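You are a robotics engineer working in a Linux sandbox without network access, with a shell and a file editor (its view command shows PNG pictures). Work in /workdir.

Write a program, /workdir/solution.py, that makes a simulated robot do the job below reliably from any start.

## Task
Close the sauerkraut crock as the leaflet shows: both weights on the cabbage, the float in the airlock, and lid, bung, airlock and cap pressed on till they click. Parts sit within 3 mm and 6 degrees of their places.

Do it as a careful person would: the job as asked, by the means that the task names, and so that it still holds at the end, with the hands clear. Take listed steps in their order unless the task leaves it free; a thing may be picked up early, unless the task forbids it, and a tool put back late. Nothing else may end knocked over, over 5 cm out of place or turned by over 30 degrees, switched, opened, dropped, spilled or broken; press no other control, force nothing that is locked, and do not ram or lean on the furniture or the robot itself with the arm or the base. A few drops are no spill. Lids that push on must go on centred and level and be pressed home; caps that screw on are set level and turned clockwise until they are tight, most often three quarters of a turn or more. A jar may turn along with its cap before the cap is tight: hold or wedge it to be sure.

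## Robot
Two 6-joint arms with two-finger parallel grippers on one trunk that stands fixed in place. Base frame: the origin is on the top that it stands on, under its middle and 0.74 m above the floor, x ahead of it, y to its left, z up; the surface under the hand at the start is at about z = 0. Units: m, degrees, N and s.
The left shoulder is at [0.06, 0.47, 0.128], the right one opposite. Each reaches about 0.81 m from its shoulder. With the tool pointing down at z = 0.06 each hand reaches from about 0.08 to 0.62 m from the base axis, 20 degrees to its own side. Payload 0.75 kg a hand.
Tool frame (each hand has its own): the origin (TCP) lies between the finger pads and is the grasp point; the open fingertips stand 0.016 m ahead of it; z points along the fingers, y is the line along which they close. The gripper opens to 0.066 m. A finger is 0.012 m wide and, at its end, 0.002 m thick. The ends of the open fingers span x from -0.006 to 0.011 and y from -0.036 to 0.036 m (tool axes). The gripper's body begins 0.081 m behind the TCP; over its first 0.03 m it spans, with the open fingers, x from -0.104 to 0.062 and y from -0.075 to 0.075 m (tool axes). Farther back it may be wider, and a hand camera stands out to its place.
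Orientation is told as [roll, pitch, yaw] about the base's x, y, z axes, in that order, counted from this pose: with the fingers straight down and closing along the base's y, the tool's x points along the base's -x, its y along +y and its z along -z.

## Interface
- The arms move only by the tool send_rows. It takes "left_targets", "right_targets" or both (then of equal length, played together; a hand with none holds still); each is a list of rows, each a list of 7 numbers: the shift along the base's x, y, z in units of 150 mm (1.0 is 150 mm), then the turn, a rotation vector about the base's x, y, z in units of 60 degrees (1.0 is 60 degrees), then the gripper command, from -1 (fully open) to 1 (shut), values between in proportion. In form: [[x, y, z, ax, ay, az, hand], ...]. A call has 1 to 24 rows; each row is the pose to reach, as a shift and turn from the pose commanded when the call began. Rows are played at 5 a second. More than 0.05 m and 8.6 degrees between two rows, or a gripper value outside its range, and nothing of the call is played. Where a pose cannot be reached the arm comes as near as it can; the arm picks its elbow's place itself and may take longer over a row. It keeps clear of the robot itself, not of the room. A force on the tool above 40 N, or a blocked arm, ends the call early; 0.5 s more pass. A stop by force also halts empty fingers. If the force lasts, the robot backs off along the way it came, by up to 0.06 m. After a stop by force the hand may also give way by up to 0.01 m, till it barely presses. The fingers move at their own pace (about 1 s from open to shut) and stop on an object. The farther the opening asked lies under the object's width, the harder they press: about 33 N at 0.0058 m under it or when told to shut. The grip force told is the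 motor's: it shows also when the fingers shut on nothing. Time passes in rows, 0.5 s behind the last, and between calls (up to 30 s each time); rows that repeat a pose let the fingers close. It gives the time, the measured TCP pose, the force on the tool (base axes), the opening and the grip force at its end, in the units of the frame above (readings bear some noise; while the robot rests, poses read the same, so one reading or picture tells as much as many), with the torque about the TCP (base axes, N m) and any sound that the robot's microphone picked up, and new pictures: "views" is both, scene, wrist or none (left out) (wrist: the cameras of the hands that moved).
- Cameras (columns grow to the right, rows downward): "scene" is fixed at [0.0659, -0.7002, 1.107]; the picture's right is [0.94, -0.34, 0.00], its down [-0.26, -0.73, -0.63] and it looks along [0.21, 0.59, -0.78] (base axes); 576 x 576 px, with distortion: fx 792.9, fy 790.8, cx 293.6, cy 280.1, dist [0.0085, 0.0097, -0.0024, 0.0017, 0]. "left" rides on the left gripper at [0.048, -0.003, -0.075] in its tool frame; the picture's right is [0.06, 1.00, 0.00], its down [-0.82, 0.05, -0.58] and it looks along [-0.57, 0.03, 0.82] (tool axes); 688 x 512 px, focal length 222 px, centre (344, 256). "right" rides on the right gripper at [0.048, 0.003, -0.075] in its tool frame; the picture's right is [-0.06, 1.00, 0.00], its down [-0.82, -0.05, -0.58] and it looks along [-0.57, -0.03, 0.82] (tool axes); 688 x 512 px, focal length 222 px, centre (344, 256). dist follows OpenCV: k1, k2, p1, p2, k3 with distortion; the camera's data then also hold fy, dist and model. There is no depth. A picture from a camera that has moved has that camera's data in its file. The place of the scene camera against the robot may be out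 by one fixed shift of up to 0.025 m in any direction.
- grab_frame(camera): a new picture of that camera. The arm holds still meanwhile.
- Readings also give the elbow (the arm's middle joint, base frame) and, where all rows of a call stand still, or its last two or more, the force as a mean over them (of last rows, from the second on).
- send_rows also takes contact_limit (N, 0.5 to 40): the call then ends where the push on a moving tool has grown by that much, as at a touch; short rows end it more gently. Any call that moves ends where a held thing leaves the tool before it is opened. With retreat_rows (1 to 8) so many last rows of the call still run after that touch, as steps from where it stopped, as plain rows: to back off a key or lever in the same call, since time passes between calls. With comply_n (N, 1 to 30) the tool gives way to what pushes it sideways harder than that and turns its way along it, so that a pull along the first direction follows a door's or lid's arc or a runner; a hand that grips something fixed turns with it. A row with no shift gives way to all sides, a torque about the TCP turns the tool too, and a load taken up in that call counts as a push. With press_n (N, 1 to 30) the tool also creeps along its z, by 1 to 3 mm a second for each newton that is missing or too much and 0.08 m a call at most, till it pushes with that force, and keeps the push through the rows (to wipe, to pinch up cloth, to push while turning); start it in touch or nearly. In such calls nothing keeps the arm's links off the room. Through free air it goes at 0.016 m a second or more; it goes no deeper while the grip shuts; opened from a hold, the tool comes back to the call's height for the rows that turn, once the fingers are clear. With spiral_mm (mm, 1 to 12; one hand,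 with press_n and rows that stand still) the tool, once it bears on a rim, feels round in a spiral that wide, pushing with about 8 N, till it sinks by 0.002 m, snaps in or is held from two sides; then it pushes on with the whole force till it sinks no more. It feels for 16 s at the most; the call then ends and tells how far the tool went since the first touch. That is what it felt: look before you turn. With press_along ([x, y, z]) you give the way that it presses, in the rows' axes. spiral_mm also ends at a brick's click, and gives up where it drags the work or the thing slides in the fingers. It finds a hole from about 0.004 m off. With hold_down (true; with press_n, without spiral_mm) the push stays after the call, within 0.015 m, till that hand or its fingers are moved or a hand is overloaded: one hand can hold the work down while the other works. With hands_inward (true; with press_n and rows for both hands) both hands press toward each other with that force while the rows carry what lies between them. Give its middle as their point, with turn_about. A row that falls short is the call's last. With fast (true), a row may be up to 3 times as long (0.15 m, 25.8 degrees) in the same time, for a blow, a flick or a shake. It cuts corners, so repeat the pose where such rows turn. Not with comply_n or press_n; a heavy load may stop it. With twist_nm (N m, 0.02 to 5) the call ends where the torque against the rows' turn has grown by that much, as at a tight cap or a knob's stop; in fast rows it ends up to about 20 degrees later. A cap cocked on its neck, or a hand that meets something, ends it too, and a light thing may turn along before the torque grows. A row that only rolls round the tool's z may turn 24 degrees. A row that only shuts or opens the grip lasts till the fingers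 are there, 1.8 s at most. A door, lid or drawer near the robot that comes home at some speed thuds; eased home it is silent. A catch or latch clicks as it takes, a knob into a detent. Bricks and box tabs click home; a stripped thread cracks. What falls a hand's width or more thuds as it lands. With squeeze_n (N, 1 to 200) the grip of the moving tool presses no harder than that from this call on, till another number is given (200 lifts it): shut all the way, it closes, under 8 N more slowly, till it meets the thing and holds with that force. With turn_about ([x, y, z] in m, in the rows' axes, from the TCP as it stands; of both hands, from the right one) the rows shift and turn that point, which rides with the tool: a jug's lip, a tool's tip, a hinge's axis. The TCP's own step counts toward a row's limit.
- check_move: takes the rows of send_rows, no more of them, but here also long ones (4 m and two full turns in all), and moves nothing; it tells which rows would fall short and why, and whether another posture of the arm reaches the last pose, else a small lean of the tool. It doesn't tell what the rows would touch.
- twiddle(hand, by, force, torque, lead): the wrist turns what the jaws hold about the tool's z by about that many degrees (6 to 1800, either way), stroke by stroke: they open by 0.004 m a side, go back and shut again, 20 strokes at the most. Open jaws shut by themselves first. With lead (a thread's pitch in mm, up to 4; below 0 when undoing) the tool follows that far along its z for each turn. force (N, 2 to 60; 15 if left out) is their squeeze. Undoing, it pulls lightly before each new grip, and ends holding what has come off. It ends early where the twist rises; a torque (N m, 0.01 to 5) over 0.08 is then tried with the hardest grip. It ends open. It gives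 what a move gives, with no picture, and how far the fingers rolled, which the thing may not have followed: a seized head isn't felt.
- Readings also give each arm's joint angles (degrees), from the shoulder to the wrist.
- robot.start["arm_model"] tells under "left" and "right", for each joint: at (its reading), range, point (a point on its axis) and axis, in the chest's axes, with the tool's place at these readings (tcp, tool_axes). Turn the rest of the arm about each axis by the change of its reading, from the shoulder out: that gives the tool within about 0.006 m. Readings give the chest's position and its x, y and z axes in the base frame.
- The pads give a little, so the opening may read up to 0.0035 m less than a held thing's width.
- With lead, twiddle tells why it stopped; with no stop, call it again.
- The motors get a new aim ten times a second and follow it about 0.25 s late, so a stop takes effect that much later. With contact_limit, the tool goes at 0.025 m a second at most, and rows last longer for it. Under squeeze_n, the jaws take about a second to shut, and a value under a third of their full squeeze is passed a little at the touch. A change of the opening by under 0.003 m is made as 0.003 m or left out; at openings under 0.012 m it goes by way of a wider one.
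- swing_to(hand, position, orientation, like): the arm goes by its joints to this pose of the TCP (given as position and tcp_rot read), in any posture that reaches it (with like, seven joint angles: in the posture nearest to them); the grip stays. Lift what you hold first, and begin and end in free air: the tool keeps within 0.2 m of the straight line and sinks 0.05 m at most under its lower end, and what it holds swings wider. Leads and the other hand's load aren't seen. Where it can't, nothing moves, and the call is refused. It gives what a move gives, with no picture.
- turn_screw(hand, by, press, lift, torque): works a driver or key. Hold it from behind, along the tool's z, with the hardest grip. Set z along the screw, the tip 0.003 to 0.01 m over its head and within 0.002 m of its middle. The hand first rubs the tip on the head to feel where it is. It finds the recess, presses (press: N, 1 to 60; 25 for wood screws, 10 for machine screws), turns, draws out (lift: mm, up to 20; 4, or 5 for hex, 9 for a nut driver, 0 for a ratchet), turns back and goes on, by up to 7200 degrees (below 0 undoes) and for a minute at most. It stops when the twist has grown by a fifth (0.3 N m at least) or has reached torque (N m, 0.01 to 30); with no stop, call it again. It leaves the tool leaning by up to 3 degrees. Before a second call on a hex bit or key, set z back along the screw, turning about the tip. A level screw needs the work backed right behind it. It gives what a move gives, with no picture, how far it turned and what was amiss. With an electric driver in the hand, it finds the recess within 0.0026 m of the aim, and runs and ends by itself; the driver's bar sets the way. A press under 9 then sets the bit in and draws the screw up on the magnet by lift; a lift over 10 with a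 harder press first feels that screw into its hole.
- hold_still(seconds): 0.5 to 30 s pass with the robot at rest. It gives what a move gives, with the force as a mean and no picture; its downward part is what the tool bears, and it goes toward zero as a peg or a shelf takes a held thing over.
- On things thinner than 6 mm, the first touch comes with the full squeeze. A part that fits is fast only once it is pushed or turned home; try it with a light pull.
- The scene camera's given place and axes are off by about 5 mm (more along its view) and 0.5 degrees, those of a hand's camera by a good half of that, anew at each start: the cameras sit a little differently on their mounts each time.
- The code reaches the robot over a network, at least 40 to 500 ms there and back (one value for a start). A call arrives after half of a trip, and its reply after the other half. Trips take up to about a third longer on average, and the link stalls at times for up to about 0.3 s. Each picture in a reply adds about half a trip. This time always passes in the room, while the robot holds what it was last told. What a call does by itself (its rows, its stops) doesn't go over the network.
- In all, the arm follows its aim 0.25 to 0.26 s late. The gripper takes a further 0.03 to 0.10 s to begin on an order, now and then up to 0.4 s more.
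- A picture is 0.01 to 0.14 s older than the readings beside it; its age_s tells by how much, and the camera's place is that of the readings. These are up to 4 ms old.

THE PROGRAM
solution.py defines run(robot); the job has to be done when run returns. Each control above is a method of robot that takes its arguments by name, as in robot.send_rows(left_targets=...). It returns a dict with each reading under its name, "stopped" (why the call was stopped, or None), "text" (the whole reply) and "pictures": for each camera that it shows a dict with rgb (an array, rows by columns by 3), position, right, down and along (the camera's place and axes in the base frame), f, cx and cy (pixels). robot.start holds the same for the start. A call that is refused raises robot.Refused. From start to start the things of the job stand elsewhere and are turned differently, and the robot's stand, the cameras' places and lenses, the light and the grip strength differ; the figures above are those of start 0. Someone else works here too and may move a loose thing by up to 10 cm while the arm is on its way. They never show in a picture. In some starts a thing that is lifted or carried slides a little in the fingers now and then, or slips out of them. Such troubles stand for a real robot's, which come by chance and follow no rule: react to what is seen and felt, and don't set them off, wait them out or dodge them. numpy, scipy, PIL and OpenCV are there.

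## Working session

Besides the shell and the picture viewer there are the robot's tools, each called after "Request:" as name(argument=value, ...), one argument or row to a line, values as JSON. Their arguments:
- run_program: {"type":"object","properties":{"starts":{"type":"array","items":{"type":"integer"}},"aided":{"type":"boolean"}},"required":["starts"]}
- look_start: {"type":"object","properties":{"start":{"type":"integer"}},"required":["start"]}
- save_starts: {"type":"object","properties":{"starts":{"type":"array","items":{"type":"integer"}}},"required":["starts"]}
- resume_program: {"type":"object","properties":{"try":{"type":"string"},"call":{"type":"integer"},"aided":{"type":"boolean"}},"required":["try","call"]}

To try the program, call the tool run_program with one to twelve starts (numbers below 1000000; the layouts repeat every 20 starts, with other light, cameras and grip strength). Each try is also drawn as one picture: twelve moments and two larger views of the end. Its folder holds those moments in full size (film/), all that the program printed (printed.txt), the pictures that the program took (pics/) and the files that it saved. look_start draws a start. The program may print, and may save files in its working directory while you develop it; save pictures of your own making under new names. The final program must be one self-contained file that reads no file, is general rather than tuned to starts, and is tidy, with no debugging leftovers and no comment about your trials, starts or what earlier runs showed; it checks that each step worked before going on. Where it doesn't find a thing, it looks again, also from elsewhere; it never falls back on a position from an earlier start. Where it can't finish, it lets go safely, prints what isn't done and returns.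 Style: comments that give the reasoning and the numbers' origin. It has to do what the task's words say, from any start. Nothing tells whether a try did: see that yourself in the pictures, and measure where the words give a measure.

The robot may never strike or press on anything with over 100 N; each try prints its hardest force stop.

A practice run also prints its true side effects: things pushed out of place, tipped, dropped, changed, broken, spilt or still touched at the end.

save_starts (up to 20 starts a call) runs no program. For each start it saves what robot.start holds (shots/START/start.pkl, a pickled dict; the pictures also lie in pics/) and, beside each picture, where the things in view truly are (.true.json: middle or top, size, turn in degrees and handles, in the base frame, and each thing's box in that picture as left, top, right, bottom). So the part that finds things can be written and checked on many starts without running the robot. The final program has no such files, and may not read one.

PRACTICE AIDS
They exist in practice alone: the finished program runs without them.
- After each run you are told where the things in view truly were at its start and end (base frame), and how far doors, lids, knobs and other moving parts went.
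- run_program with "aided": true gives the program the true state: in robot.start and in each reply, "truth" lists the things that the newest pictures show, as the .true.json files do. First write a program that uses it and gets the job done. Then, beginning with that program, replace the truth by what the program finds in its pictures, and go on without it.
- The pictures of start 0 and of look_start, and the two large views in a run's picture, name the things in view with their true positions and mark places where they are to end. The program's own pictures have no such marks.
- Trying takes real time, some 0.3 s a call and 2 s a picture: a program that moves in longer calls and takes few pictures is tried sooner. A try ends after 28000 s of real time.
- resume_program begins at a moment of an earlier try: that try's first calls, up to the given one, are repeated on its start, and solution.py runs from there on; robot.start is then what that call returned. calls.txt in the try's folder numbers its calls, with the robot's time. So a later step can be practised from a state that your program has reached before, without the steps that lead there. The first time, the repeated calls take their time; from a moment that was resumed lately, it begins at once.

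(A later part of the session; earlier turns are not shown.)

Request:
run_program(
  starts=[652,653,654,655,658,659,660,661],
  aided=true,
)

```text
start 652: the program ran to its end; ended at 712 s after 297 calls; force stops 0; side effects: none; picture: runs/066_start652/film.png
truly, at the start (base frame, m): sauerkraut crock middle [0.292, -0.023, 0.068], turned -146.0 degrees; crock weight middle [0.33, 0.489, 0.016], turned 134.0 degrees; crock weight middle [0.334, 0.156, 0.016], turned 1.0 degrees; airlock float middle [0.277, 0.24, 0.018], turned 54.0 degrees; crock lid middle [0.359, -0.287, 0.018], turned -162.0 degrees; rubber bung middle [0.168, 0.226, 0.013], turned -88.0 degrees; airlock cup middle [0.604, -0.077, 0.019], turned 32.0 degrees; airlock cap middle [0.54, -0.238, 0.008], turned -66.0 degrees; mason jar middle [0.65, -0.29, 0.063], turned -99.0 degrees; leaflet middle [0.602, 0.244, 0.133], turned -100.0 degrees
truly, at the end (base frame, m): sauerkraut crock middle [0.292, -0.023, 0.068], turned -146.0 degrees; crock weight middle [0.262, -0.039, 0.114], turned 120.0 degrees; crock weight middle [0.32, -0.008, 0.114], turned -59.0 degrees; airlock float middle [0.277, 0.24, 0.018], turned 54.0 degrees; crock lid middle [0.359, -0.287, 0.018], turned -162.0 degrees; rubber bung middle [0.168, 0.226, 0.013], turned -88.0 degrees; airlock cup middle [0.604, -0.077, 0.019], turned 32.0 degrees; airlock cap middle [0.54, -0.238, 0.008], turned -66.0 degrees; canning jar middle [0.65, -0.52, 0.083], turned -77.0 degrees; leaflet middle [0.602, 0.244, 0.133], turned -100.0 degrees; mason jar middle [0.662, -0.4, 0.063], turned -88.0 degrees; mason jar middle [0.65, -0.29, 0.063], turned -99.0 degrees
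Setback: the left arm was stopped: stopped in row 10 (left hand): the held thing left the tool; the commanded 
DROP 9 0
Setback: slipped
Setback: the weight doesn't show where it was
Setback: the weight doesn't show where it was
Setback: the weight lies where neither hand can take it to its place
Setback: the fingers met something beside the weight
Setback: the right arm was stopped: stopped in row 8 (right hand): the held thing left the tool; the commanded
The crock is closed.
END MB 318 cpu 67 t 712.2 calls 298

start 653: the program ran to its end; ended at 355 s after 183 calls; force stops 0; side effects: none; picture: runs/066_start653/film.png
truly, at the start (base frame, m): sauerkraut crock middle [0.22, -0.06, 0.068], turned -90.0 degrees; crock weight middle [0.081, 0.132, 0.016], turned -70.0 degrees; crock weight middle [0.258, 0.114, 0.016], turned -30.0 degrees; airlock float middle [0.065, 0.306, 0.018], turned -50.0 degrees; crock lid middle [0.298, -0.463, 0.018], turned -44.0 degrees; rubber bung middle [0.211, 0.254, 0.013], turned 100.0 degrees; airlock cup middle [0.095, -0.118, 0.019], turned 83.0 degrees; airlock cap middle [0.372, -0.035, 0.008], turned -136.0 degrees; mason jar middle [0.55, -0.39, 0.063], turned -99.0 degrees; mason jar middle [0.562, -0.5, 0.063], turned -88.0 degrees; leaflet middle [0.531, 0.193, 0.133], turned -88.0 degrees; canning jar middle [0.55, -0.62, 0.083], turned -77.0 degrees
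truly, at the end (base frame, m): sauerkraut crock middle [0.22, -0.06, 0.068], turned -90.0 degrees; crock weight middle [0.194, -0.079, 0.114], turned 128.0 degrees; crock weight middle [0.247, -0.04, 0.114], turned -53.0 degrees; airlock float middle [0.065, 0.306, 0.018], turned -50.0 degrees; crock lid middle [0.298, -0.463, 0.018], turned -44.0 degrees; rubber bung middle [0.211, 0.254, 0.013], turned 100.0 degrees; airlock cup middle [0.095, -0.118, 0.019], turned 83.0 degrees; airlock cap middle [0.372, -0.035, 0.008], turned -136.0 degrees; mason jar middle [0.55, -0.39, 0.063], turned -99.0 degrees; mason jar middle [0.562, -0.5, 0.063], turned -88.0 degrees; canning jar middle [0.55, -0.62, 0.083], turned -77.0 degrees; leaflet middle [0.531, 0.193, 0.133], turned -88.0 degrees
DROP 13 0
Setback: slipped
Setback: the weight doesn't show where it was
Setback: the fingers met something beside the weight
The crock is closed.
END MB 222 cpu 27 t 355.4 calls 184

start 654: the program ran to its end; ended at 289 s after 155 calls; force stops 0; side effects: none; picture: runs/066_start654/film.png
truly, at the start (base frame, m): sauerkraut crock middle [0.182, -0.097, 0.068], turned -19.0 degrees; crock weight middle [0.366, -0.053, 0.016], turned 20.0 degrees; crock weight middle [0.396, 0.081, 0.016], turned -100.0 degrees; airlock float middle [0.092, 0.229, 0.018], turned 139.0 degrees; crock lid middle [0.293, -0.337, 0.018], turned 53.0 degrees; rubber bung middle [0.243, 0.126, 0.013], turned 48.0 degrees; airlock cup middle [0.517, -0.256, 0.019], turned -90.0 degrees; mason jar middle [0.6, -0.39, 0.063], turned -99.0 degrees; mason jar middle [0.612, -0.5, 0.063], turned -88.0 degrees; leaflet middle [0.57, 0.139, 0.133], turned -89.0 degrees;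 canning jar middle [0.6, -0.62, 0.083], turned -77.0 degrees
truly, at the end (base frame, m): sauerkraut crock middle [0.182, -0.097, 0.068], turned -19.0 degrees; crock weight middle [0.151, -0.108, 0.114], turned 110.0 degrees; crock weight middle [0.212, -0.084, 0.114], turned -68.0 degrees; airlock float middle [0.092, 0.229, 0.018], turned 139.0 degrees; crock lid middle [0.293, -0.337, 0.018], turned 53.0 degrees; rubber bung middle [0.243, 0.126, 0.013], turned 48.0 degrees; airlock cup middle [0.517, -0.256, 0.019], turned -90.0 degrees; airlock cap middle [0.513, -0.126, 0.008], turned -64.0 degrees; mason jar middle [0.6, -0.39, 0.063], turned -99.0 degrees; mason jar middle [0.612, -0.5, 0.063], turned -88.0 degrees; canning jar middle [0.6, -0.62, 0.083], turned -77.0 degrees; leaflet middle [0.57, 0.139, 0.133], turned -89.0 degrees
DROP 13 0
Setback: slipped
The crock is closed.
END MB 212 cpu 25 t 289.2 calls 156

start 655: the program ran to its end; ended at 312 s after 147 calls; force stops 0; side effects: none; picture: runs/066_start655/film.png
truly, at the start (base frame, m): sauerkraut crock middle [0.32, 0.044, 0.068], turned -84.0 degrees; crock weight middle [0.321, 0.39, 0.016], turned -3.0 degrees; crock weight middle [0.372, 0.215, 0.016], turned -60.0 degrees; airlock float middle [0.496, 0.128, 0.018], turned -54.0 degrees; crock lid middle [0.192, -0.219, 0.018], turned 115.0 degrees; rubber bung middle [0.466, 0.339, 0.013], turned -65.0 degrees; airlock cup middle [0.182, 0.065, 0.019], turned -112.0 degrees; airlock cap middle [0.498, -0.186, 0.008], turned 134.0 degrees; leaflet middle [0.633, 0.208, 0.133], turned -88.0 degrees; mason jar middle [0.65, -0.29, 0.063], turned -99.0 degrees
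truly, at the end (base frame, m): sauerkraut crock middle [0.32, 0.044, 0.068], turned -84.0 degrees; crock weight middle [0.304, 0.018, 0.114], turned 150.0 degrees; crock weight middle [0.337, 0.073, 0.114], turned -30.0 degrees; airlock float middle [0.496, 0.128, 0.018], turned -54.0 degrees; crock lid middle [0.192, -0.219, 0.018], turned 115.0 degrees; rubber bung middle [0.466, 0.339, 0.013], turned -65.0 degrees; airlock cup middle [0.182, 0.065, 0.019], turned -112.0 degrees; airlock cap middle [0.498, -0.186, 0.008], turned 134.0 degrees; canning jar middle [0.65, -0.52, 0.083], turned -77.0 degrees; mason jar middle [0.662, -0.4, 0.063], turned -88.0 degrees; mason jar middle [0.65, -0.29, 0.063], turned -99.0 degrees; leaflet middle [0.633, 0.208, 0.133], turned -88.0 degrees
DROP 9 -8
Setback: slipped
The crock is closed.
END MB 215 cpu 26 t 312.1 calls 148

start 658: the program ran to its end; ended at 460 s after 263 calls; force stops 0; side effects: none; picture: runs/066_start658/film.png
truly, at the start (base frame, m): sauerkraut crock middle [0.414, 0.117, 0.068], turned -14.0 degrees; crock weight middle [0.188, 0.153, 0.016], turned 126.0 degrees; crock weight middle [0.375, 0.315, 0.016], turned 37.0 degrees; crock lid middle [0.362, -0.13, 0.018], turned 159.0 degrees; rubber bung middle [0.398, 0.465, 0.013], turned -126.0 degrees; airlock cup middle [0.588, 0.031, 0.019], turned 69.0 degrees; airlock cap middle [0.555, -0.124, 0.008], turned 139.0 degrees; leaflet middle [0.68, 0.353, 0.133], turned -85.0 degrees
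truly, at the end (base frame, m): sauerkraut crock middle [0.414, 0.12, 0.068], turned -12.0 degrees; crock weight middle [0.394, 0.092, 0.114], turned 143.0 degrees; crock weight middle [0.434, 0.145, 0.114], turned -39.0 degrees; airlock float middle [0.511, 0.379, 0.018], turned -77.0 degrees; crock lid middle [0.362, -0.13, 0.018], turned 159.0 degrees; rubber bung middle [0.398, 0.465, 0.013], turned -126.0 degrees; airlock cup middle [0.588, 0.031, 0.019], turned 69.0 degrees; airlock cap middle [0.555, -0.124, 0.008], turned 139.0 degrees; leaflet middle [0.68, 0.353, 0.133], turned -85.0 degrees; canning jar middle [0.7, -0.47, 0.083], turned -77.0 degrees
Setback: the left arm was stopped: stopped in row 8 (left hand): the held thing left the tool; the commanded p
DROP 13 0
Setback: slipped
Setback: the left arm was stopped: stopped in row 8 (left hand): the held thing left the tool; the commanded p
Setback: the left arm was stopped: stopped in row 10 (left hand): the held thing left the tool; the commanded 
The crock is closed.
END MB 244 cpu 40 t 459.6 calls 264

start 659: the program ran to its end; ended at 541 s after 221 calls; force stops 0; side effects: none; picture: runs/066_start659/film.png
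truly, at the start (base frame, m): sauerkraut crock middle [0.359, -0.086, 0.068], turned 178.0 degrees; crock weight middle [0.307, 0.186, 0.016], turned 15.0 degrees; crock weight middle [0.318, 0.377, 0.016], turned 97.0 degrees; airlock float middle [0.475, 0.044, 0.018], turned 157.0 degrees; crock lid middle [0.332, -0.366, 0.018], turned 175.0 degrees; rubber bung middle [0.512, 0.288, 0.013], turned 81.0 degrees; airlock cup middle [0.613, -0.219, 0.019], turned 136.0 degrees; airlock cap middle [0.546, -0.35, 0.008], turned -137.0 degrees; mason jar middle [0.7, -0.39, 0.063], turned -99.0 degrees
truly, at the end (base frame, m): sauerkraut crock middle [0.359, -0.086, 0.068], turned 178.0 degrees; crock weight middle [0.329, -0.097, 0.114], turned 110.0 degrees; crock weight middle [0.385, -0.075, 0.121], turned -70.0 degrees; airlock float middle [0.475, 0.044, 0.018], turned 157.0 degrees; crock lid middle [0.332, -0.366, 0.018], turned 175.0 degrees; rubber bung middle [0.512, 0.288, 0.013], turned 81.0 degrees; airlock cup middle [0.613, -0.219, 0.019], turned 136.0 degrees; airlock cap middle [0.546, -0.35, 0.008], turned -137.0 degrees
DROP 6 0
Setback: slipped
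Setback: the weight lies where neither hand can take it to its place
Setback: the weight doesn't show where it was
Setback: the weight doesn't show where it was
Setback: the weight doesn't show where it was
Setback: the weight doesn't show where it was
Setback: the weight doesn't show where it was
Setback: the weight doesn't show where it was
Not done: the weight isn't in its place.
END MB 288 cpu 55 t 540.4 calls 222

start 660: the program ran to its end; ended at 384 s after 191 calls; force stops 0; side effects: none; picture: runs/066_start660/film.png
truly, at the start (base frame, m): sauerkraut crock middle [0.341, 0.085, 0.068], turned 61.0 degrees; crock weight middle [0.341, 0.34, 0.016], turned 21.0 degrees; crock weight middle [0.481, 0.448, 0.016], turned -11.0 degrees; airlock float middle [0.205, 0.469, 0.018], turned -35.0 degrees; crock lid middle [0.29, -0.219, 0.018], turned 116.0 degrees; rubber bung middle [0.361, 0.486, 0.013], turned -116.0 degrees; airlock cup middle [0.5, 0.171, 0.019], turned 73.0 degrees; airlock cap middle [0.568, -0.052, 0.008], turned -35.0 degrees; leaflet middle [0.69, 0.277, 0.133], turned -84.0 degrees
truly, at the end (base frame, m): sauerkraut crock middle [0.341, 0.085, 0.068], turned 61.0 degrees; crock weight middle [0.316, 0.065, 0.114], turned 129.0 degrees; crock weight middle [0.367, 0.106, 0.114], turned -49.0 degrees; airlock float middle [0.205, 0.469, 0.018], turned -35.0 degrees; crock lid middle [0.29, -0.219, 0.018], turned 116.0 degrees; rubber bung middle [0.361, 0.486, 0.013], turned -116.0 degrees; airlock cup middle [0.5, 0.171, 0.019], turned 73.0 degrees; airlock cap middle [0.568, -0.052, 0.008], turned -35.0 degrees; canning jar middle [0.7, -0.47, 0.083], turned -77.0 degrees
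DROP 5 0
Setback: slipped
Setback: the fingers met something beside the weight
aside weight
The crock is closed.
END MB 213 cpu 27 t 383.5 calls 192

start 661: the program ran to its end; ended at 340 s after 170 calls; force stops 0; side effects: none; picture: runs/066_start661/film.png
truly, at the start (base frame, m): sauerkraut crock middle [0.27, -0.017, 0.068], turned -96.0 degrees; crock weight middle [0.158, 0.263, 0.016], turned -49.0 degrees; crock weight middle [0.381, 0.202, 0.016], turned -50.0 degrees; airlock float middle [0.467, 0.056, 0.018], turned 6.0 degrees; crock lid middle [0.255, -0.289, 0.018], turned 30.0 degrees; rubber bung middle [0.213, 0.371, 0.013], turned -44.0 degrees; airlock cup middle [0.452, -0.017, 0.019], turned -152.0 degrees; airlock cap middle [0.56, 0.063, 0.008], turned 166.0 degrees
truly, at the end (base frame, m): sauerkraut crock middle [0.27, -0.017, 0.068], turned -96.0 degrees; crock weight middle [0.291, 0.009, 0.114], turned -40.0 degrees; crock weight middle [0.25, -0.04, 0.114], turned 140.0 degrees; airlock float middle [0.467, 0.056, 0.018], turned 6.0 degrees; crock lid middle [0.255, -0.289, 0.018], turned 30.0 degrees; rubber bung middle [0.213, 0.371, 0.013], turned -44.0 degrees; airlock cup middle [0.452, -0.017, 0.019], turned -152.0 degrees; airlock cap middle [0.56, 0.063, 0.008], turned 166.0 degrees; leaflet middle [0.667, 0.36, 0.133], turned -88.0 degrees; canning jar middle [0.7, -0.52, 0.083], turned -77.0 degrees
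DROP 12 0
Setback: slipped
Setback: the weight doesn't show where it was
The crock is closed.
END MB 225 cpu 28 t 339.8 calls 171
```

```bash
cd /workdir/runs; for s in 652 658 659 660; do echo "=== $s"; awk '/DROP/{f=1} f' 066_start$s/detail.txt | grep -v "sits\|relocate\|glide" | sed 's/ via .* ang/ ang/; s/| crock err[^|]*//' | cut -c1-170 | head -42; done
```

```text
=== 652
DROP 9 0
Setback: slipped
[128] t284 look r gap 66.0 
   found [129..168] weight level [310. -17. 105.] err[ 3.3 -5.2 -8.7] tilt 0.1/18
== take weight right  2.6 lean 10 at [310. -17. 105.] to [295. -22.  98.]
[171] t421 look r gap 27.0 | weight err[ 3.2 -5.2 -8.7] tilt 0.1/18 sup None
Setback: the weight doesn't show where it was
[177] t433 look r gap 66.0 
   found [178..181] weight level [312. -23. 106.] err[  5.2 -11.7  -8.6] tilt 0.1/18
== take weight left  4.1 lean 30 at [312. -23. 106.] to [294. -22.  98.]
[185] t458 look l gap 27.0 | weight err[  5.3 -11.6  -8.6] tilt 0.1/18 sup None
Setback: the weight doesn't show where it was
[192] t477 look r gap 66.0 
   found [193..201] weight askew [313. -14. 116.] err[ 8.1 -0.1 -1.5] tilt 30.9/18
Setback: the weight lies where neither hand can take it to its place
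[208] t524 look r gap 66.0 
   found [209..217] weight level [309. -15. 106.] err[ 1.2 -2.8 -8.6] tilt 0.0/18
== take weight right  4.6 lean 20 at [309. -15. 106.] to [294. -23.  98.]
[222] t571 look r gap 27.0 | weight err[ 0.9 -1.7 -8.3] tilt 0.0/18 sup 0.66
[224] t574 look r gap 27.0 | weight err[-2.   1.  -8.6] tilt 0.0/18 sup 0.72
   lower 14.0 from [ 3.3 -2.9 29.2] ang [ 1.5 -0.5 -0.4] F[ 4.4  2.9 18.7]
Setback: the fingers met something beside the weight
== take weight right  5.1 lean 20 at [305. -12. 113.] to [294. -23.  98.]
[235] t599 look r gap 27.0 | weight err[-0.5  0.5 -0.6] tilt 15.1/17 sup 0.82
[237] t603 look r gap 27.0 | weight err[ 0.1  0.7 -1.2] tilt 16.6/17 sup 0.87
   lower 0.9 from [-3.6 -2.9 29. ] ang [ 0.1 -0.   0. ] F[0.7 1.6 1.7]
[246] t616 look r gap 13.5 | held weight err[ 0.8  0.1 -0.8] tilt 18.9/17 sup 0.96 slid [-0.1 -0.1 -0.4]mm [ 0.2  0.1 -0. ]deg
== insert weight at 97.8 q [ 55.  28.  70.  16.  73. -73.] lean 19
  [247] send_rows: stopped in row 8 (right hand): the held thing left the tool; the commanded pose is now the measured one []
Setback: the right arm was stopped: stopped in row 8 (right hand): the held thing left the tool; the commanded pose is now the measured one
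[254] t634 look r gap 66.0 
   found [255..258] weight askew [314. -12. 103.] err[ 2.3  0.7 -3.1] tilt 1.3/0
== take weight right  5.7 lean 1 at [314. -12. 103.] to [294. -23.  98.]
[262] t657 look r gap 27.0 | weight err[ 1.7 -0.4 -2. ] tilt 1.7/0 sup 0.88
[264] t659 look r gap 27.0 | weight err[ 2.2 -0.7 -2.2] tilt 1.1/0 sup 0.91
   lower 0.8 from [-1.4 -1.1 28.4] ang [-0.2  0.4 -0.1] F[2.7 4.9 7.2]
[273] t672 look r gap 13.5 | held weight err[ 1.  -0.2 -2.1] tilt 0.9/0 sup 0.96 slid [-0.1 -0.1  0.7]mm [ 0.2 -0.5  0.1]deg
== insert weight at 97.8 q [ 62.  37.  53.  -2.  90. -62.] lean 1
[275] t674 look r gap 13.5 | held weight err[ 1.2  0.5 -1. ] tilt 0.3/1 sup 1.00 slid [-0.  -0.1  0.1]mm [ 0.1 -0.3  0.2]deg
   lower 0.5 from [-2.8 -9.8 25.8] ang [ 0.1 -0.1  0.1] F[0.7 1.6 1.1]
[280] t681 look r gap 13.5 | held weight err[ 1.  -0.1 -1.4] tilt 0.3/1 sup 0.98 slid [0.  0.1 0. ]mm [ 0.1 -0.2 -0. ]deg
   lower 0.9 from [-0.2  0.6  4.9] ang [-0.6  0.   0. ] F[-0.3 -2.4 -0.8]
=== 658
DROP 13 0
Setback: slipped
[127] t241 look l gap 65.9 
   found [128..131] weight askew [413. 125. 116.] err[-7.1 -1.5 -1.8] tilt 19.4/20
== take weight left  26.4 lean 19 at [413. 125. 116.] to [406. 117.  98.]
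[134] t261 look l gap 27.0 | weight err[-7.3 -1.5 -2.1] tilt 19.7/20 sup 0.96
[136] t264 look l gap 27.0 | weight err[-7.4 -1.4 -2. ] tilt 19.8/20 sup 0.96
   lower 1.2 from [ 0.1 -0.2 31. ] ang [0.2 0.3 0. ] F[ 2.6 -1.2  8.9]
  [145] send_rows: stopped in row 8 (left hand): the held thing left the tool; the commanded pose is now the measured one []
Setback: the left arm was stopped: stopped in row 8 (left hand): the held thing left the tool; the commanded pose is now the measured one
[152] t288 look l gap 65.9 
   found [153..156] weight askew [413. 124. 116.] err[-6.9 -0.7 -0.9] tilt 18.6/20
== take weight left  25.7 lean 34 at [413. 124. 116.] to [406. 117.  98.]
[159] t310 look l gap 27.0 | weight err[-7.  -0.5 -1.1] tilt 18.8/20 sup 0.96
[161] t311 look l gap 27.0 | weight err[-6.9 -0.5 -1. ] tilt 19.0/20 sup 0.93
   lower 0.0 from [-0.5 -0.1 30.2] ang [-0.6  0.8  0. ] F[ 1.7 -0.6  3.9]
[172] t325 look l gap 13.4 | held weight err[-5.1 -1.4  0.4] tilt 22.4/19 sup 0.74 slid [ 0.6  0.1 -0. ]mm [-0.1 -0.   0.2]deg
== insert weight at 98.4 q [-45.  10. 102.   8.  36.  -9.] lean 31
[174] t328 look l gap 13.4 | held weight err[-3.8 -2.   0.1] tilt 1.8/4 sup 0.88 slid [1.2 0.  1. ]mm [-1.3  1.4 -0.3]deg
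   lower -1.0 from [ 2.   0.2 35.1] ang [0.3 0.1 0.1] F[ 1.8 -0.6  0.7]
[181] t336 look l gap 13.4 | held weight err[-3.9 -2.5  0.7] tilt 0.4/5 sup 0.76 slid [0.1 0.  0. ]mm [-0.1  0.1  0. ]deg
   lower -0.3 from [-0.3 -0.1  3.4] ang [-0. -0. -0.] F[ 4.2 -0.6  1.4]
   lower -0.7 from [ 0.1 -1.2 14.2] ang [ 0.2 -0.1  0.2] F[ 8.6 -8.   1.3]
   lower 2.1 from [-1.2 -0.9 24.3] ang [-0.2  0.4  0.1] F[ 1.1 -2.2 11.3]
[202] t365 look l gap 65.9 | weight err[-6.7 -1.  -0.7] tilt 0.1/0 sup 0.98
== take weight left  5.0 lean 30 at [420. 139. 106.] to [407. 119.  98.]
[205] t369 look l gap 27.0 | weight err[-6.7 -1.1 -0.9] tilt 0.2/0 sup 1.0
[207] t371 look l gap 27.0 | weight err[-6.6 -1.2 -1.1] tilt 0.2/0 sup 0.98
   lower 0.2 from [-0.   0.6 31.2] ang [-0.1  0.3  0.3] F[ 0.9 -1.3  2.5]
  [214] send_rows: stopped in row 10 (left hand): the held thing left the tool; the commanded pose is now the measured one []
Setback: the left arm was stopped: stopped in row 10 (left hand): the held thing left the tool; the commanded pose is now the measured one
[221] t394 look l gap 65.9 
   found [222..225] weight level [419. 137. 105.] err[-7.7 -0.9 -1.1] tilt 0.1/0
== take weight left  7.4 lean 10 at [419. 137. 105.] to [407. 119.  99.]
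[228] t414 look l gap 27.0 | weight err[-7.8 -1.3 -1.2] tilt 0.1/0 sup 0.96
[230] t416 look l gap 27.0 | weight err[-7.7 -1.5 -1.2] tilt 0.3/0 sup 0.96
   lower 0.3 from [-0.6  1.8 31.2] ang [-0.  -0.6  0. ] F[ 9.3 -8.9  3.3]
[240] t428 look l gap 13.4 | held weight err[-6.5 -1.6 -0.7] tilt 0.5/0 sup 1.00 slid [-0.6  1.   0.1]mm [-0.1 -0.1  0.1]deg
== insert weight at 98.6 q [-42.  37.  53.  -1.  97.  -1.] lean 9
[242] t430 look l gap 13.4 | held weight err[-7.3 -1.3 -1. ] tilt 0.1/0 sup 1.00 slid [-0.   0.  -0.1]mm [-0.2 -0.1  0.1]deg
   lower -1.2 from [-5.4  8.3 27.1] ang [ 0.2 -0.2  0.1] F[ 3.7 -2.3  1.3]
[249] t438 look l gap 13.4 | held weight err[-7.  -0.8 -1.1] tilt 0.3/0 sup 1.00 slid [0.  0.  0.1]mm [-0.1 -0.1 -0. ]deg
=== 659
DROP 6 0
Setback: slipped
[111] t245 look r gap 66.1 
   found [112..136] weight askew [382. -69. 120.] err[5.  8.6 3.6] tilt 29.7/16
Setback: the weight lies where neither hand can take it to its place
[139] t334 look r gap 66.1 
   found [140..143] weight level [393. -69. 106.] err[13.   8.  -7.6] tilt 0.0/16
== take weight right  3.7 lean 10 at [393. -69. 106.] to [362. -86.  98.]
[147] t355 look r gap 27.0 | weight err[13.   8.  -7.6] tilt 0.0/16 sup None
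Setback: the weight doesn't show where it was
[153] t368 look r gap 66.1 
   found [154..157] weight level [397. -71. 106.] err[16.6  5.8 -7.7] tilt 0.0/16
== take weight right  4.7 lean 10 at [397. -71. 106.] to [362. -86.  98.]
[160] t387 look r gap 27.0 | weight err[16.6  5.8 -7.7] tilt 0.0/16 sup None
Setback: the weight doesn't show where it was
[167] t403 look r gap 66.1 
   found [168..171] weight level [397. -71. 106.] err[16.4  6.1 -7.7] tilt 0.0/16
== take weight right  8.0 lean 20 at [397. -71. 106.] to [362. -86.  98.]
[174] t422 look r gap 27.0 | weight err[16.4  6.1 -7.7] tilt 0.0/16 sup None
Setback: the weight doesn't show where it was
[181] t437 look r gap 66.1 
   found [182..185] weight level [397. -71. 105.] err[17.   5.6 -7.7] tilt 0.0/16
== take weight right  10.2 lean 0 at [397. -71. 105.] to [ 171. -285.    0.]
[188] t457 look r gap 27.0 | weight err[16.9  5.5 -7.7] tilt 0.0/16 sup None
Setback: the weight doesn't show where it was
[195] t473 look r gap 66.1 
   found [196..199] weight level [396. -72. 106.] err[15.7  4.5 -7.5] tilt 0.0/16
== take weight right  8.0 lean 20 at [396. -72. 106.] to [362. -86.  98.]
[203] t494 look r gap 27.0 | weight err[15.7  4.5 -7.5] tilt 0.0/16 sup None
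Setback: the weight doesn't show where it was
[209] t506 look r gap 66.1 
   found [210..213] weight level [396. -70. 105.] err[16.3  6.7 -7.7] tilt 0.0/16
== take weight right  12.3 lean 20 at [396. -70. 105.] to [ 189. -285.    0.]
[216] t526 look r gap 27.0 | weight err[16.3  6.7 -7.7] tilt 0.0/16 sup None
Setback: the weight doesn't show where it was
Not done: the weight isn't in its place.
END MB 288 cpu 55 t 540.4 calls 222
=== 660
DROP 5 0
Setback: slipped
[105] t220 look l gap 66.0 
   found [106..109] weight askew [322.  75. 109.] err[-3.   3.6 -6.6] tilt 16.5/17
== take weight left  10.3 lean 25 at [322.  75. 109.] to [267. 320.   0.]
[112] t238 look l gap 27.0 | weight err[-2.2  2.9 -6.8] tilt 13.6/17 sup 0.87
[114] t240 look l gap 27.0 | weight err[-2.2  3.  -6.2] tilt 13.3/17 sup 0.75
   lower 8.6 from [-0.1 -1.1 28.1] ang [-1.  -0.7 -0.7] F[-4.2  2.2 10.6]
Setback: the fingers met something beside the weight
== take weight left  10.7 lean 31 at [323.  75. 113.] to [154. 235.   0.]
[125] t266 look l gap 27.0 | weight err[-4.3  2.7 -3.4] tilt 19.9/16 sup 0.99
[127] t269 look l gap 27.0 | weight err[-2.   0.8 -3.4] tilt 15.3/16 sup 0.95
   lower 0.6 from [-3.7  3.2 29.3] ang [-0.1 -0.3 -0. ] F[-3.2  6.2 -0.9]
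[136] t281 look l gap 13.6 | held weight err[-2.6  2.3 -1. ] tilt 2.7/12 sup 0.82 slid [-0.7 -3.5 -6.9]mm [-0.5  6.3 -1.5]deg
== aside weight
[139] t293 look l gap 13.6 | held weight err[-3.7 -1.4  0.5] tilt 0.6/12 sup 0.89 slid [ 0.1 -0.4  1.9]mm [-0.1 -0.5 -0.8]deg
   lower -0.4 from [-0.8  0.5 31.2] ang [-0.1  0.3  0. ] F[-5.9 -1.  17.4]
[150] t311 look l gap 65.6 | weight err[-3.  -0.9 -1. ] tilt 0.1/0 sup 0.99
== take weight left  3.6 lean 10 at [180. 230.   7.] to [338.  85.  98.]
[154] t323 look l gap 26.6 | weight err[-3.  -0.1 -1.1] tilt 0.1/0 sup 0.93
[156] t325 look l gap 26.6 | weight err[-3.   0.1 -1.2] tilt 0.1/0 sup 0.94
   lower 0.6 from [-0.6  0.6 29.7] ang [-0.   0.2  0.1] F[ 0.  -0.7  2.9]
[165] t337 look l gap 13.5 | held weight err[-2.9  0.6 -1.9] tilt 0.8/1 sup 1.00 slid [ 0.  -0.  -0.3]mm [0.  0.  0.1]deg
== insert weight at 98.3 q [-56.  34.  59.  -3.  96.  -4.] lean 10
[168] t348 look l gap 13.5 | held weight err[-3.  -0.  -1.8] tilt 0.8/1 sup 0.84 slid [-0.   0.  -0.1]mm [-0.1  0.1  0.1]deg
   lower -2.1 from [-1.9  0.1 32.7] ang [0.3 0.5 0. ] F[  7.9 -12.    1.2]
[174] t355 look l gap 13.5 | held weight err[-2.4  0.6 -1.1] tilt 0.6/1 sup 0.89 slid [ 0. -0.  0.]mm [ 0. -0.  0.]deg
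   lower -1.1 from [-0.3  0.6  2.6] ang [ 0.2  0.5 -0. ] F[  7.2 -10.9   0.4]
   lower -1.0 from [ 0.2  0.4 13.4] ang [-0.4  0.6  0. ] F[ 5.7 -8.8 -1.2]
   lower 0.1 from [ 0.5  1.2 24. ] ang [-0.3 -0.1 -0.2] F[ 6.9 -8.9 -1.1]
[190] t378 look l gap 65.9 | weight err[-3.1  0.1 -0.7] tilt 0.0/0 sup 0.91
The crock is closed.
END MB 213 cpu 27 t 383.5 calls 192
```

```bash
cd /workdir/dev; rm -rf src_v12a; cp -r src src_v12; cat src/10_geometry.py; sed -n 1,60p src/20_shapes.py; sed -n 146,195p src/20_shapes.py
```

```text
"""Close a sauerkraut crock: two weights, then lid, bung, airlock, float and cap.

Both hand cameras first look over the table.  Models of the parts are fitted to
the pictures, which finds the parts and calibrates the arms on them.  Each part
is then taken by the hand that suits it best, measured in the fingers against
the crock, and lowered into place.  A push fit counts as done when it has
clicked, a loose part when it is seen to lie in its place.  After any setback
(a part that was moved, has slipped or doesn't click) the hands are drawn clear
and the step goes on from the state that things are then found in.
"""
import copy
import itertools
from collections import Counter, namedtuple

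import cv2
import numpy as np
from scipy import ndimage
from scipy.optimize import lsq_linear
from scipy.spatial.transform import Rotation

# ---------------------------------------------------------------------------
# Poses: 4x4 matrices, in metres and radians.  Most helpers take whole arrays.
# ---------------------------------------------------------------------------
MM = 0.001
DEG = np.pi / 180
X, Y, Z = np.eye(3)
inv = np.linalg.inv
norm = np.linalg.norm


def shift(offset):
    offset = np.asarray(offset, float)
    pose = np.broadcast_to(np.eye(4), offset.shape[:-1] + (4, 4)).copy()
    pose[..., :3, 3] = offset
    return pose


def turn(axis, angle):
    """Rotation about the x, y or z axis (0, 1, 2)."""
    angle = np.asarray(angle, float)
    pose = shift(np.zeros(angle.shape + (3,)))
    i, j = (axis + 1) % 3, (axis + 2) % 3
    pose[..., i, i] = pose[..., j, j] = np.cos(angle)
    pose[..., j, i] = np.sin(angle)
    pose[..., i, j] = -np.sin(angle)
    return pose


def from_twist(twist):
    """Pose from six numbers: a shift and a rotation vector."""
    pose = shift(twist[..., :3])
    pose[..., :3, :3] = Rotation.from_rotvec(twist[..., 3:]).as_matrix()
    return pose


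def to_twist(pose):
    return np.concatenate([pose[..., :3, 3], Rotation.from_matrix(pose[..., :3, :3]).as_rotvec()], -1)


def between(start, end):
    """Shift and turn from one pose to another, both along the base's axes."""
    step = shift(end[..., :3, 3] - start[..., :3, 3])
    step[..., :3, :3] = end[..., :3, :3] @ np.swapaxes(start[..., :3, :3], -1, -2)
    return to_twist(step)


def nudged(pose, twist):
    """The pose shifted and turned about its own origin, along the base's axes."""
    result = shift(pose[..., :3, 3] + twist[..., :3])
    result[..., :3, :3] = Rotation.from_rotvec(twist[..., 3:]).as_matrix() @ pose[..., :3, :3]
    return result


def carry(pose, points):
    return np.asarray(points) @ np.swapaxes(pose[..., :3, :3], -1, -2) + (
        pose[..., None, :3, 3] if pose.ndim > 2 else pose[:3, 3])


def raised(pose, height):
    return shift(Z * height) @ pose


def axes_pose(axes, position):
    """Pose from rounded axes (columns), made square again."""
    u, _, vt = np.linalg.svd(axes)
    pose = shift(position)
    pose[:3, :3] = u @ vt
    return pose


def lean_of(pose):
    """Angle between a pose's z axis and the vertical."""
    return np.arccos(np.clip(pose[..., 2, 2], -1, 1))


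# ---------------------------------------------------------------------------
# The arms.  Link lengths are those of robot.start["arm_model"] turned back to
# zero readings, where the arm points straight up.  Here q holds the six moving
# joints, with signs chosen so that both arms obey the same formulas.
# ---------------------------------------------------------------------------
SIDES = ("left", "right")
SHOULDER = {"left": np.array([0.06, 0.47, 0.128]), "right": np.array([0.06, -0.47, 0.128])}
UPPER_ARM = np.array([0.0595, 0.0, 0.3])
FOREARM = 0.3
HAND_LENGTH = 0.1998
FULL_REACH = norm(UPPER_ARM) + FOREARM
# The back of the elbow as a ball: how far up the upper arm it is, and its radius.
ELBOW_BACK = (0.29, 0.05)
# The joint ranges less a few degrees for sag and zero errors; the wrist's pitch
# also stays off 0, where the two roll joints line up.
Q_LOW = np.array([-168, -60, 5, -168, 14, -168]) * DEG
Q_HIGH = np.array([168, 68, 170, 168, 122, 168]) * DEG
TOOL_DOWN = turn(1, np.pi)
# The hand cameras in the tool frame, as the interface gives them (right, down, along).
CAMERA_MOUNT = {
    "left": axes_pose([[0.0601, -0.8166, -0.574], [0.9982, 0.0492, 0.0345], [0, -0.575, 0.8181]],
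                      [0.0476, -0.0029, -0.0751]),
    "right": axes_pose([[-0.0601, -0.8166, -0.574], [0.9982, -0.0492, -0.0345], [0, -0.575, 0.8181]],
                       [0.0476, 0.0029, -0.0751])}


def links(side, q):
    """The frame after each of the six joints."""
    q = np.moveaxis(np.asarray(q), -1, 0)
    frames = [shift(SHOULDER[side]) @ turn(2, q[0])]
    frames.append(frames[-1] @ turn(1, q[1]))
    frames.append(frames[-1] @ shift(UPPER_ARM) @ turn(1, q[2]))
    frames.append(frames[-1] @ shift(Z * FOREARM) @ turn(2, q[3]))
    frames.append(frames[-1] @ turn(1, q[4]))
    frames.append(frames[-1] @ turn(2, q[5]))
    return frames


def forward(side, q):
    return links(side, q)[-1] @ shift(Z * HAND_LENGTH)


def jacobian(side, q, point):
    """Shift of a point on the hand, and the hand's turn, for each joint (..., 6, 6)."""
    columns = []
    for frame, k in zip(links(side, q), (2, 1, 1, 2, 1, 2)):
        axis = frame[..., :3, k]
        columns.append(np.concatenate([np.cross(axis, point - frame[..., :3, 3]), axis], -1))
    return np.stack(columns, -1)


def inverse(side, tool, longest=FULL_REACH):
    """Elbow-up joint angles for tool poses, and how far the wrist is from the shoulder.

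    Where that is more than the longest span allowed, the wrist stops short."""
    wrist = tool[..., :3, 3] - HAND_LENGTH * tool[..., :3, 2] - SHOULDER[side]
    span = norm(wrist, axis=-1)
    upper, bend, used = norm(UPPER_ARM), np.arctan2(UPPER_ARM[0], UPPER_ARM[2]), np.minimum(span, longest)
    at_shoulder = np.arccos(np.clip((upper**2 + used**2 - FOREARM**2) / (2 * upper * used), -1, 1))
    at_elbow = np.arccos(np.clip((upper**2 + FOREARM**2 - used**2) / (2 * upper * FOREARM), -1, 1))
    waist = np.arctan2(wrist[..., 1], wrist[..., 0])
    shoulder = np.arccos(wrist[..., 2] / span) - at_shoulder - bend
    elbow = np.pi - at_elbow + bend
    rest = turn(1, -shoulder - elbow) @ turn(2, -waist) @ tool
    return np.stack([waist, shoulder, elbow, np.arctan2(rest[..., 1, 2], rest[..., 0, 2]), lean_of(rest),
                     np.arctan2(rest[..., 2, 1], -rest[..., 2, 0])], -1), span


def aimed(position, heading, lean):
    """Tool pose with level jaws; it leans towards the heading, with the camera on the low side."""
    return shift(position) @ turn(2, heading) @ turn(1, -np.asarray(lean)) @ TOOL_DOWN


# The fingers, measured in the hand cameras' pictures.  Their ends are 11 mm wide
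# and toe in, so they bear on a thing just behind the tips, a little off the TCP.
FINGER_TIP = 0.0162
FINGER_MIDDLE = np.array([0.0037, -0.001, 0.0])
OPEN_GAP = 0.066


def on_fingers(points, gap):
    """Points given as (x, outwards from the pad, z, ...), placed on both fingers."""
    both = []
    for sign in (-1, 1):
        placed = np.array(points, float)
        placed[:, 1] = sign * (placed[:, 1] + gap / 2) + FINGER_MIDDLE[1]
        both.append(placed)
    return both


def hand_balls(gap):
    """Balls (x, y, z, radius) that fill the hand, in the tool frame; the first twelve are the fingers' ends."""
    ends = on_fingers([(0.0005, 0.002, 0.0137, 0.0025), (0.007, 0.002, 0.0137, 0.0025),
                       (-0.002, 0.005, 0.002, 0.005), (0.008, 0.005, 0.002, 0.005),
                       (-0.005, 0.009, -0.014, 0.008), (0.009, 0.009, -0.014, 0.008)], gap)
    roots = on_fingers([(-0.01, 0.014, -0.035, 0.011), (0.013, 0.014, -0.035, 0.011),
                        (-0.016, 0.017, -0.06, 0.015), (0.018, 0.017, -0.06, 0.015)], gap)
    rail = [(x, y, -0.097, 0.021) for x in (-0.015, 0.015) for y in (-0.06, -0.03, 0, 0.03, 0.06)]
    cameras = [(0.053, 0, -0.089, 0.014), (-0.052, 0, -0.13, 0.018)]
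    cameras += [(-0.084, y, -0.122, 0.025) for y in (-0.008, 0.008)]
    wrist = [(0, 0, -0.135, 0.032), (0, 0, -0.17, 0.036), (0, 0, -0.205, 0.042)]
    return np.vstack(ends + roots + [rail, cameras, wrist])


def arm_balls(side, q, gap):
    """Centres and radii of the balls that fill the hand, the forearm and the elbow."""
    frames = links(side, q)
    hand = hand_balls(gap)
    forearm = np.outer(np.linspace(0, 0.25, 6), Z)
    centres = [carry(frames[-1] @ shift(Z * HAND_LENGTH), hand[:, :3]), carry(frames[2], forearm),
               carry(frames[1], np.outer([ELBOW_BACK[0], 0.2], Z))]
    return np.concatenate(centres, -2), np.r_[hand[:, 3], 0.055, 0.04, 0.03, 0.03, 0.035, 0.04, ELBOW_BACK[1], 0.035]


# ---------------------------------------------------------------------------
# The parts.  All sizes are in mm, measured by fitting these models to
# hand-camera pictures.  A part's frame has z up as it sits on the crock, with
# the origin under its axis.
# ---------------------------------------------------------------------------
def arc(radius, height, start=0.0, end=2 * np.pi):
    """Points along a level circle, and the step from each to the next."""
    count = int((end - start) / (2 * np.pi) * (24 + 900 * radius))
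    step = (end - start) / count
    angle = start + (np.arange(count) + 0.5) * step
    points = np.c_[radius * np.cos(angle), radius * np.sin(angle), np.full(count, height)]
    return points, np.cross(Z, points) * step


def segment(start, end):
    """Points about 3 mm apart along a line, and the step from each to the next."""
    start, end = np.asarray(start, float), np.asarray(end, float)
    count = 2 + int(norm(end - start) / (3 * MM))
    step = (end - start) / count
    return start + (np.arange(count)[:, None] + 0.5) * step, np.tile(step, (count, 1))


def joined(curves):
    return tuple(np.vstack(each) for each in zip(*curves))


def box_distance(*beyond):
    """Signed distance to a box, from how far a point lies beyond it along each axis."""
    outside = np.sqrt(sum(np.maximum(each, 0) ** 2 for each in beyond))
    return outside + np.minimum(np.maximum.reduce(beyond), 0)


class Turned:
    """A round part, made of tubes (inner radius, outer radius, bottom, top).

    rings are its circular edges (radius, height), barrels the walls whose
    outline shows (radius, bottom, top)."""
    round = True

    def __init__(self, name, colour, tubes, rings, barrels):
        self.name, self.colour = name, colour
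        self.tubes = np.array(tubes, float) * MM
        self.rings = [arc(radius * MM, height * MM) for radius, height in rings]
        self.barrels = np.array(barrels, float) * MM
        self.pieces = [np.vstack([arc(outer, low)[0], arc(outer, high)[0]]) for _, outer, low, high in self.tubes]
        self.radius, self.height = self.tubes[:, 1].max(), self.tubes[:, 3].max()
        self.middle = Z * self.height / 2

    def edges(self, eye):
        curves = list(self.rings)
        for radius, low, high in self.barrels:
            spread = np.arccos(min(1.0, radius / max(norm(eye[:2]), MM)))
            for angle in np.arctan2(eye[1], eye[0]) + np.array([-spread, spread]):
                foot = radius * np.array([np.cos(angle), np.sin(angle), 0])
                curves.append(segment(foot + Z * low, foot + Z * high))
        return joined(curves)

    def distance(self, points):
              rings=[(17.5, 25.8), (17.9, 14.2), (6, 26), (12.2, 0.3)], barrels=[(17.9, 15, 25)])
CUP = Turned("airlock", "pale", tubes=[(15.7, 18.5, 22, 77), (0, 18.5, 22, 25), (0, 4.7, 0, 24)],
             rings=[(18.3, 77), (18.3, 22), (3.2, 0.2)], barrels=[(18.3, 24, 75), (4.7, 5, 20)])
BARREL = Z * CUP.tubes[0, 2:].mean()  # the middle of the airlock's wide part
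FLOAT = Domed("float", "amber", tubes=[(0, 11.3, 0, 35.8)], rings=[(11, 35.5), (11.2, 0.3)], barrels=[(11.3, 2, 34)])
CAP = Turned("cap", "red", tubes=[(0, 21.8, 0, 15.8)],
             rings=[(21.6, 15.1), (21.6, 0.4)], barrels=[(21.6, 2, 14)])


def resting(shape, tipped):
    """The part on the table, its middle over the origin, tipped about y by this angle."""
    pose = turn(1, tipped) @ shift(-shape.middle)
    return raised(pose, -carry(pose, np.vstack(shape.pieces))[:, 2].min())


# How each part can lie.  The first way is the usual one; the others follow a fall.
# On its side the bung may rest on its flange alone, or tip onto the end of its cone.
UPRIGHT, LYING, UPSIDE_DOWN = 0.0, np.pi / 2, np.pi
RESTS = {shape: [resting(shape, angle) for angle in angles] for shape, angles in {
    CROCK: [UPRIGHT], WEIGHT: [UPRIGHT], LID: [UPRIGHT], BUNG: [UPRIGHT, UPSIDE_DOWN, LYING, 68 * DEG],
    CUP: [LYING, UPSIDE_DOWN], FLOAT: [UPRIGHT, UPSIDE_DOWN, LYING], CAP: [UPRIGHT, UPSIDE_DOWN, LYING]}.items()}
# These have the same outline either way up; only trying them on tells which end is open.
ALIKE_AT_BOTH_ENDS = (FLOAT, CAP)


def lies(pose):
    return abs(pose[2, 2]) < 0.7


def upturned(pose):
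    return pose[2, 2] < -0.7


def end_for_end(pose, pivot):
    """The pose turned over about a point of the part."""
    return pose @ shift(pivot) @ turn(0, np.pi) @ shift(-pivot)


def yaw_of(pose):
    """The way that a lying part's axis points, or else its x axis."""
    return np.arctan2(*pose[1::-1, 2 if lies(pose) else 0])


def levelled(shape, pose, rests):
    """The nearest of these ways of resting, slid and turned on its floor to where the pose is."""
    middle = carry(pose, shape.middle)
    rest = min(rests, key=lambda rest: abs(lean_of(rest) - lean_of(pose))
               + 10 * abs(carry(rest, shape.middle)[2] - middle[2]))
    return (shift(middle * [1, 1, 0]) @ turn(2, yaw_of(pose) - yaw_of(rest))
            @ shift(carry(rest, shape.middle) * [-1, -1, 0]) @ rest)
```

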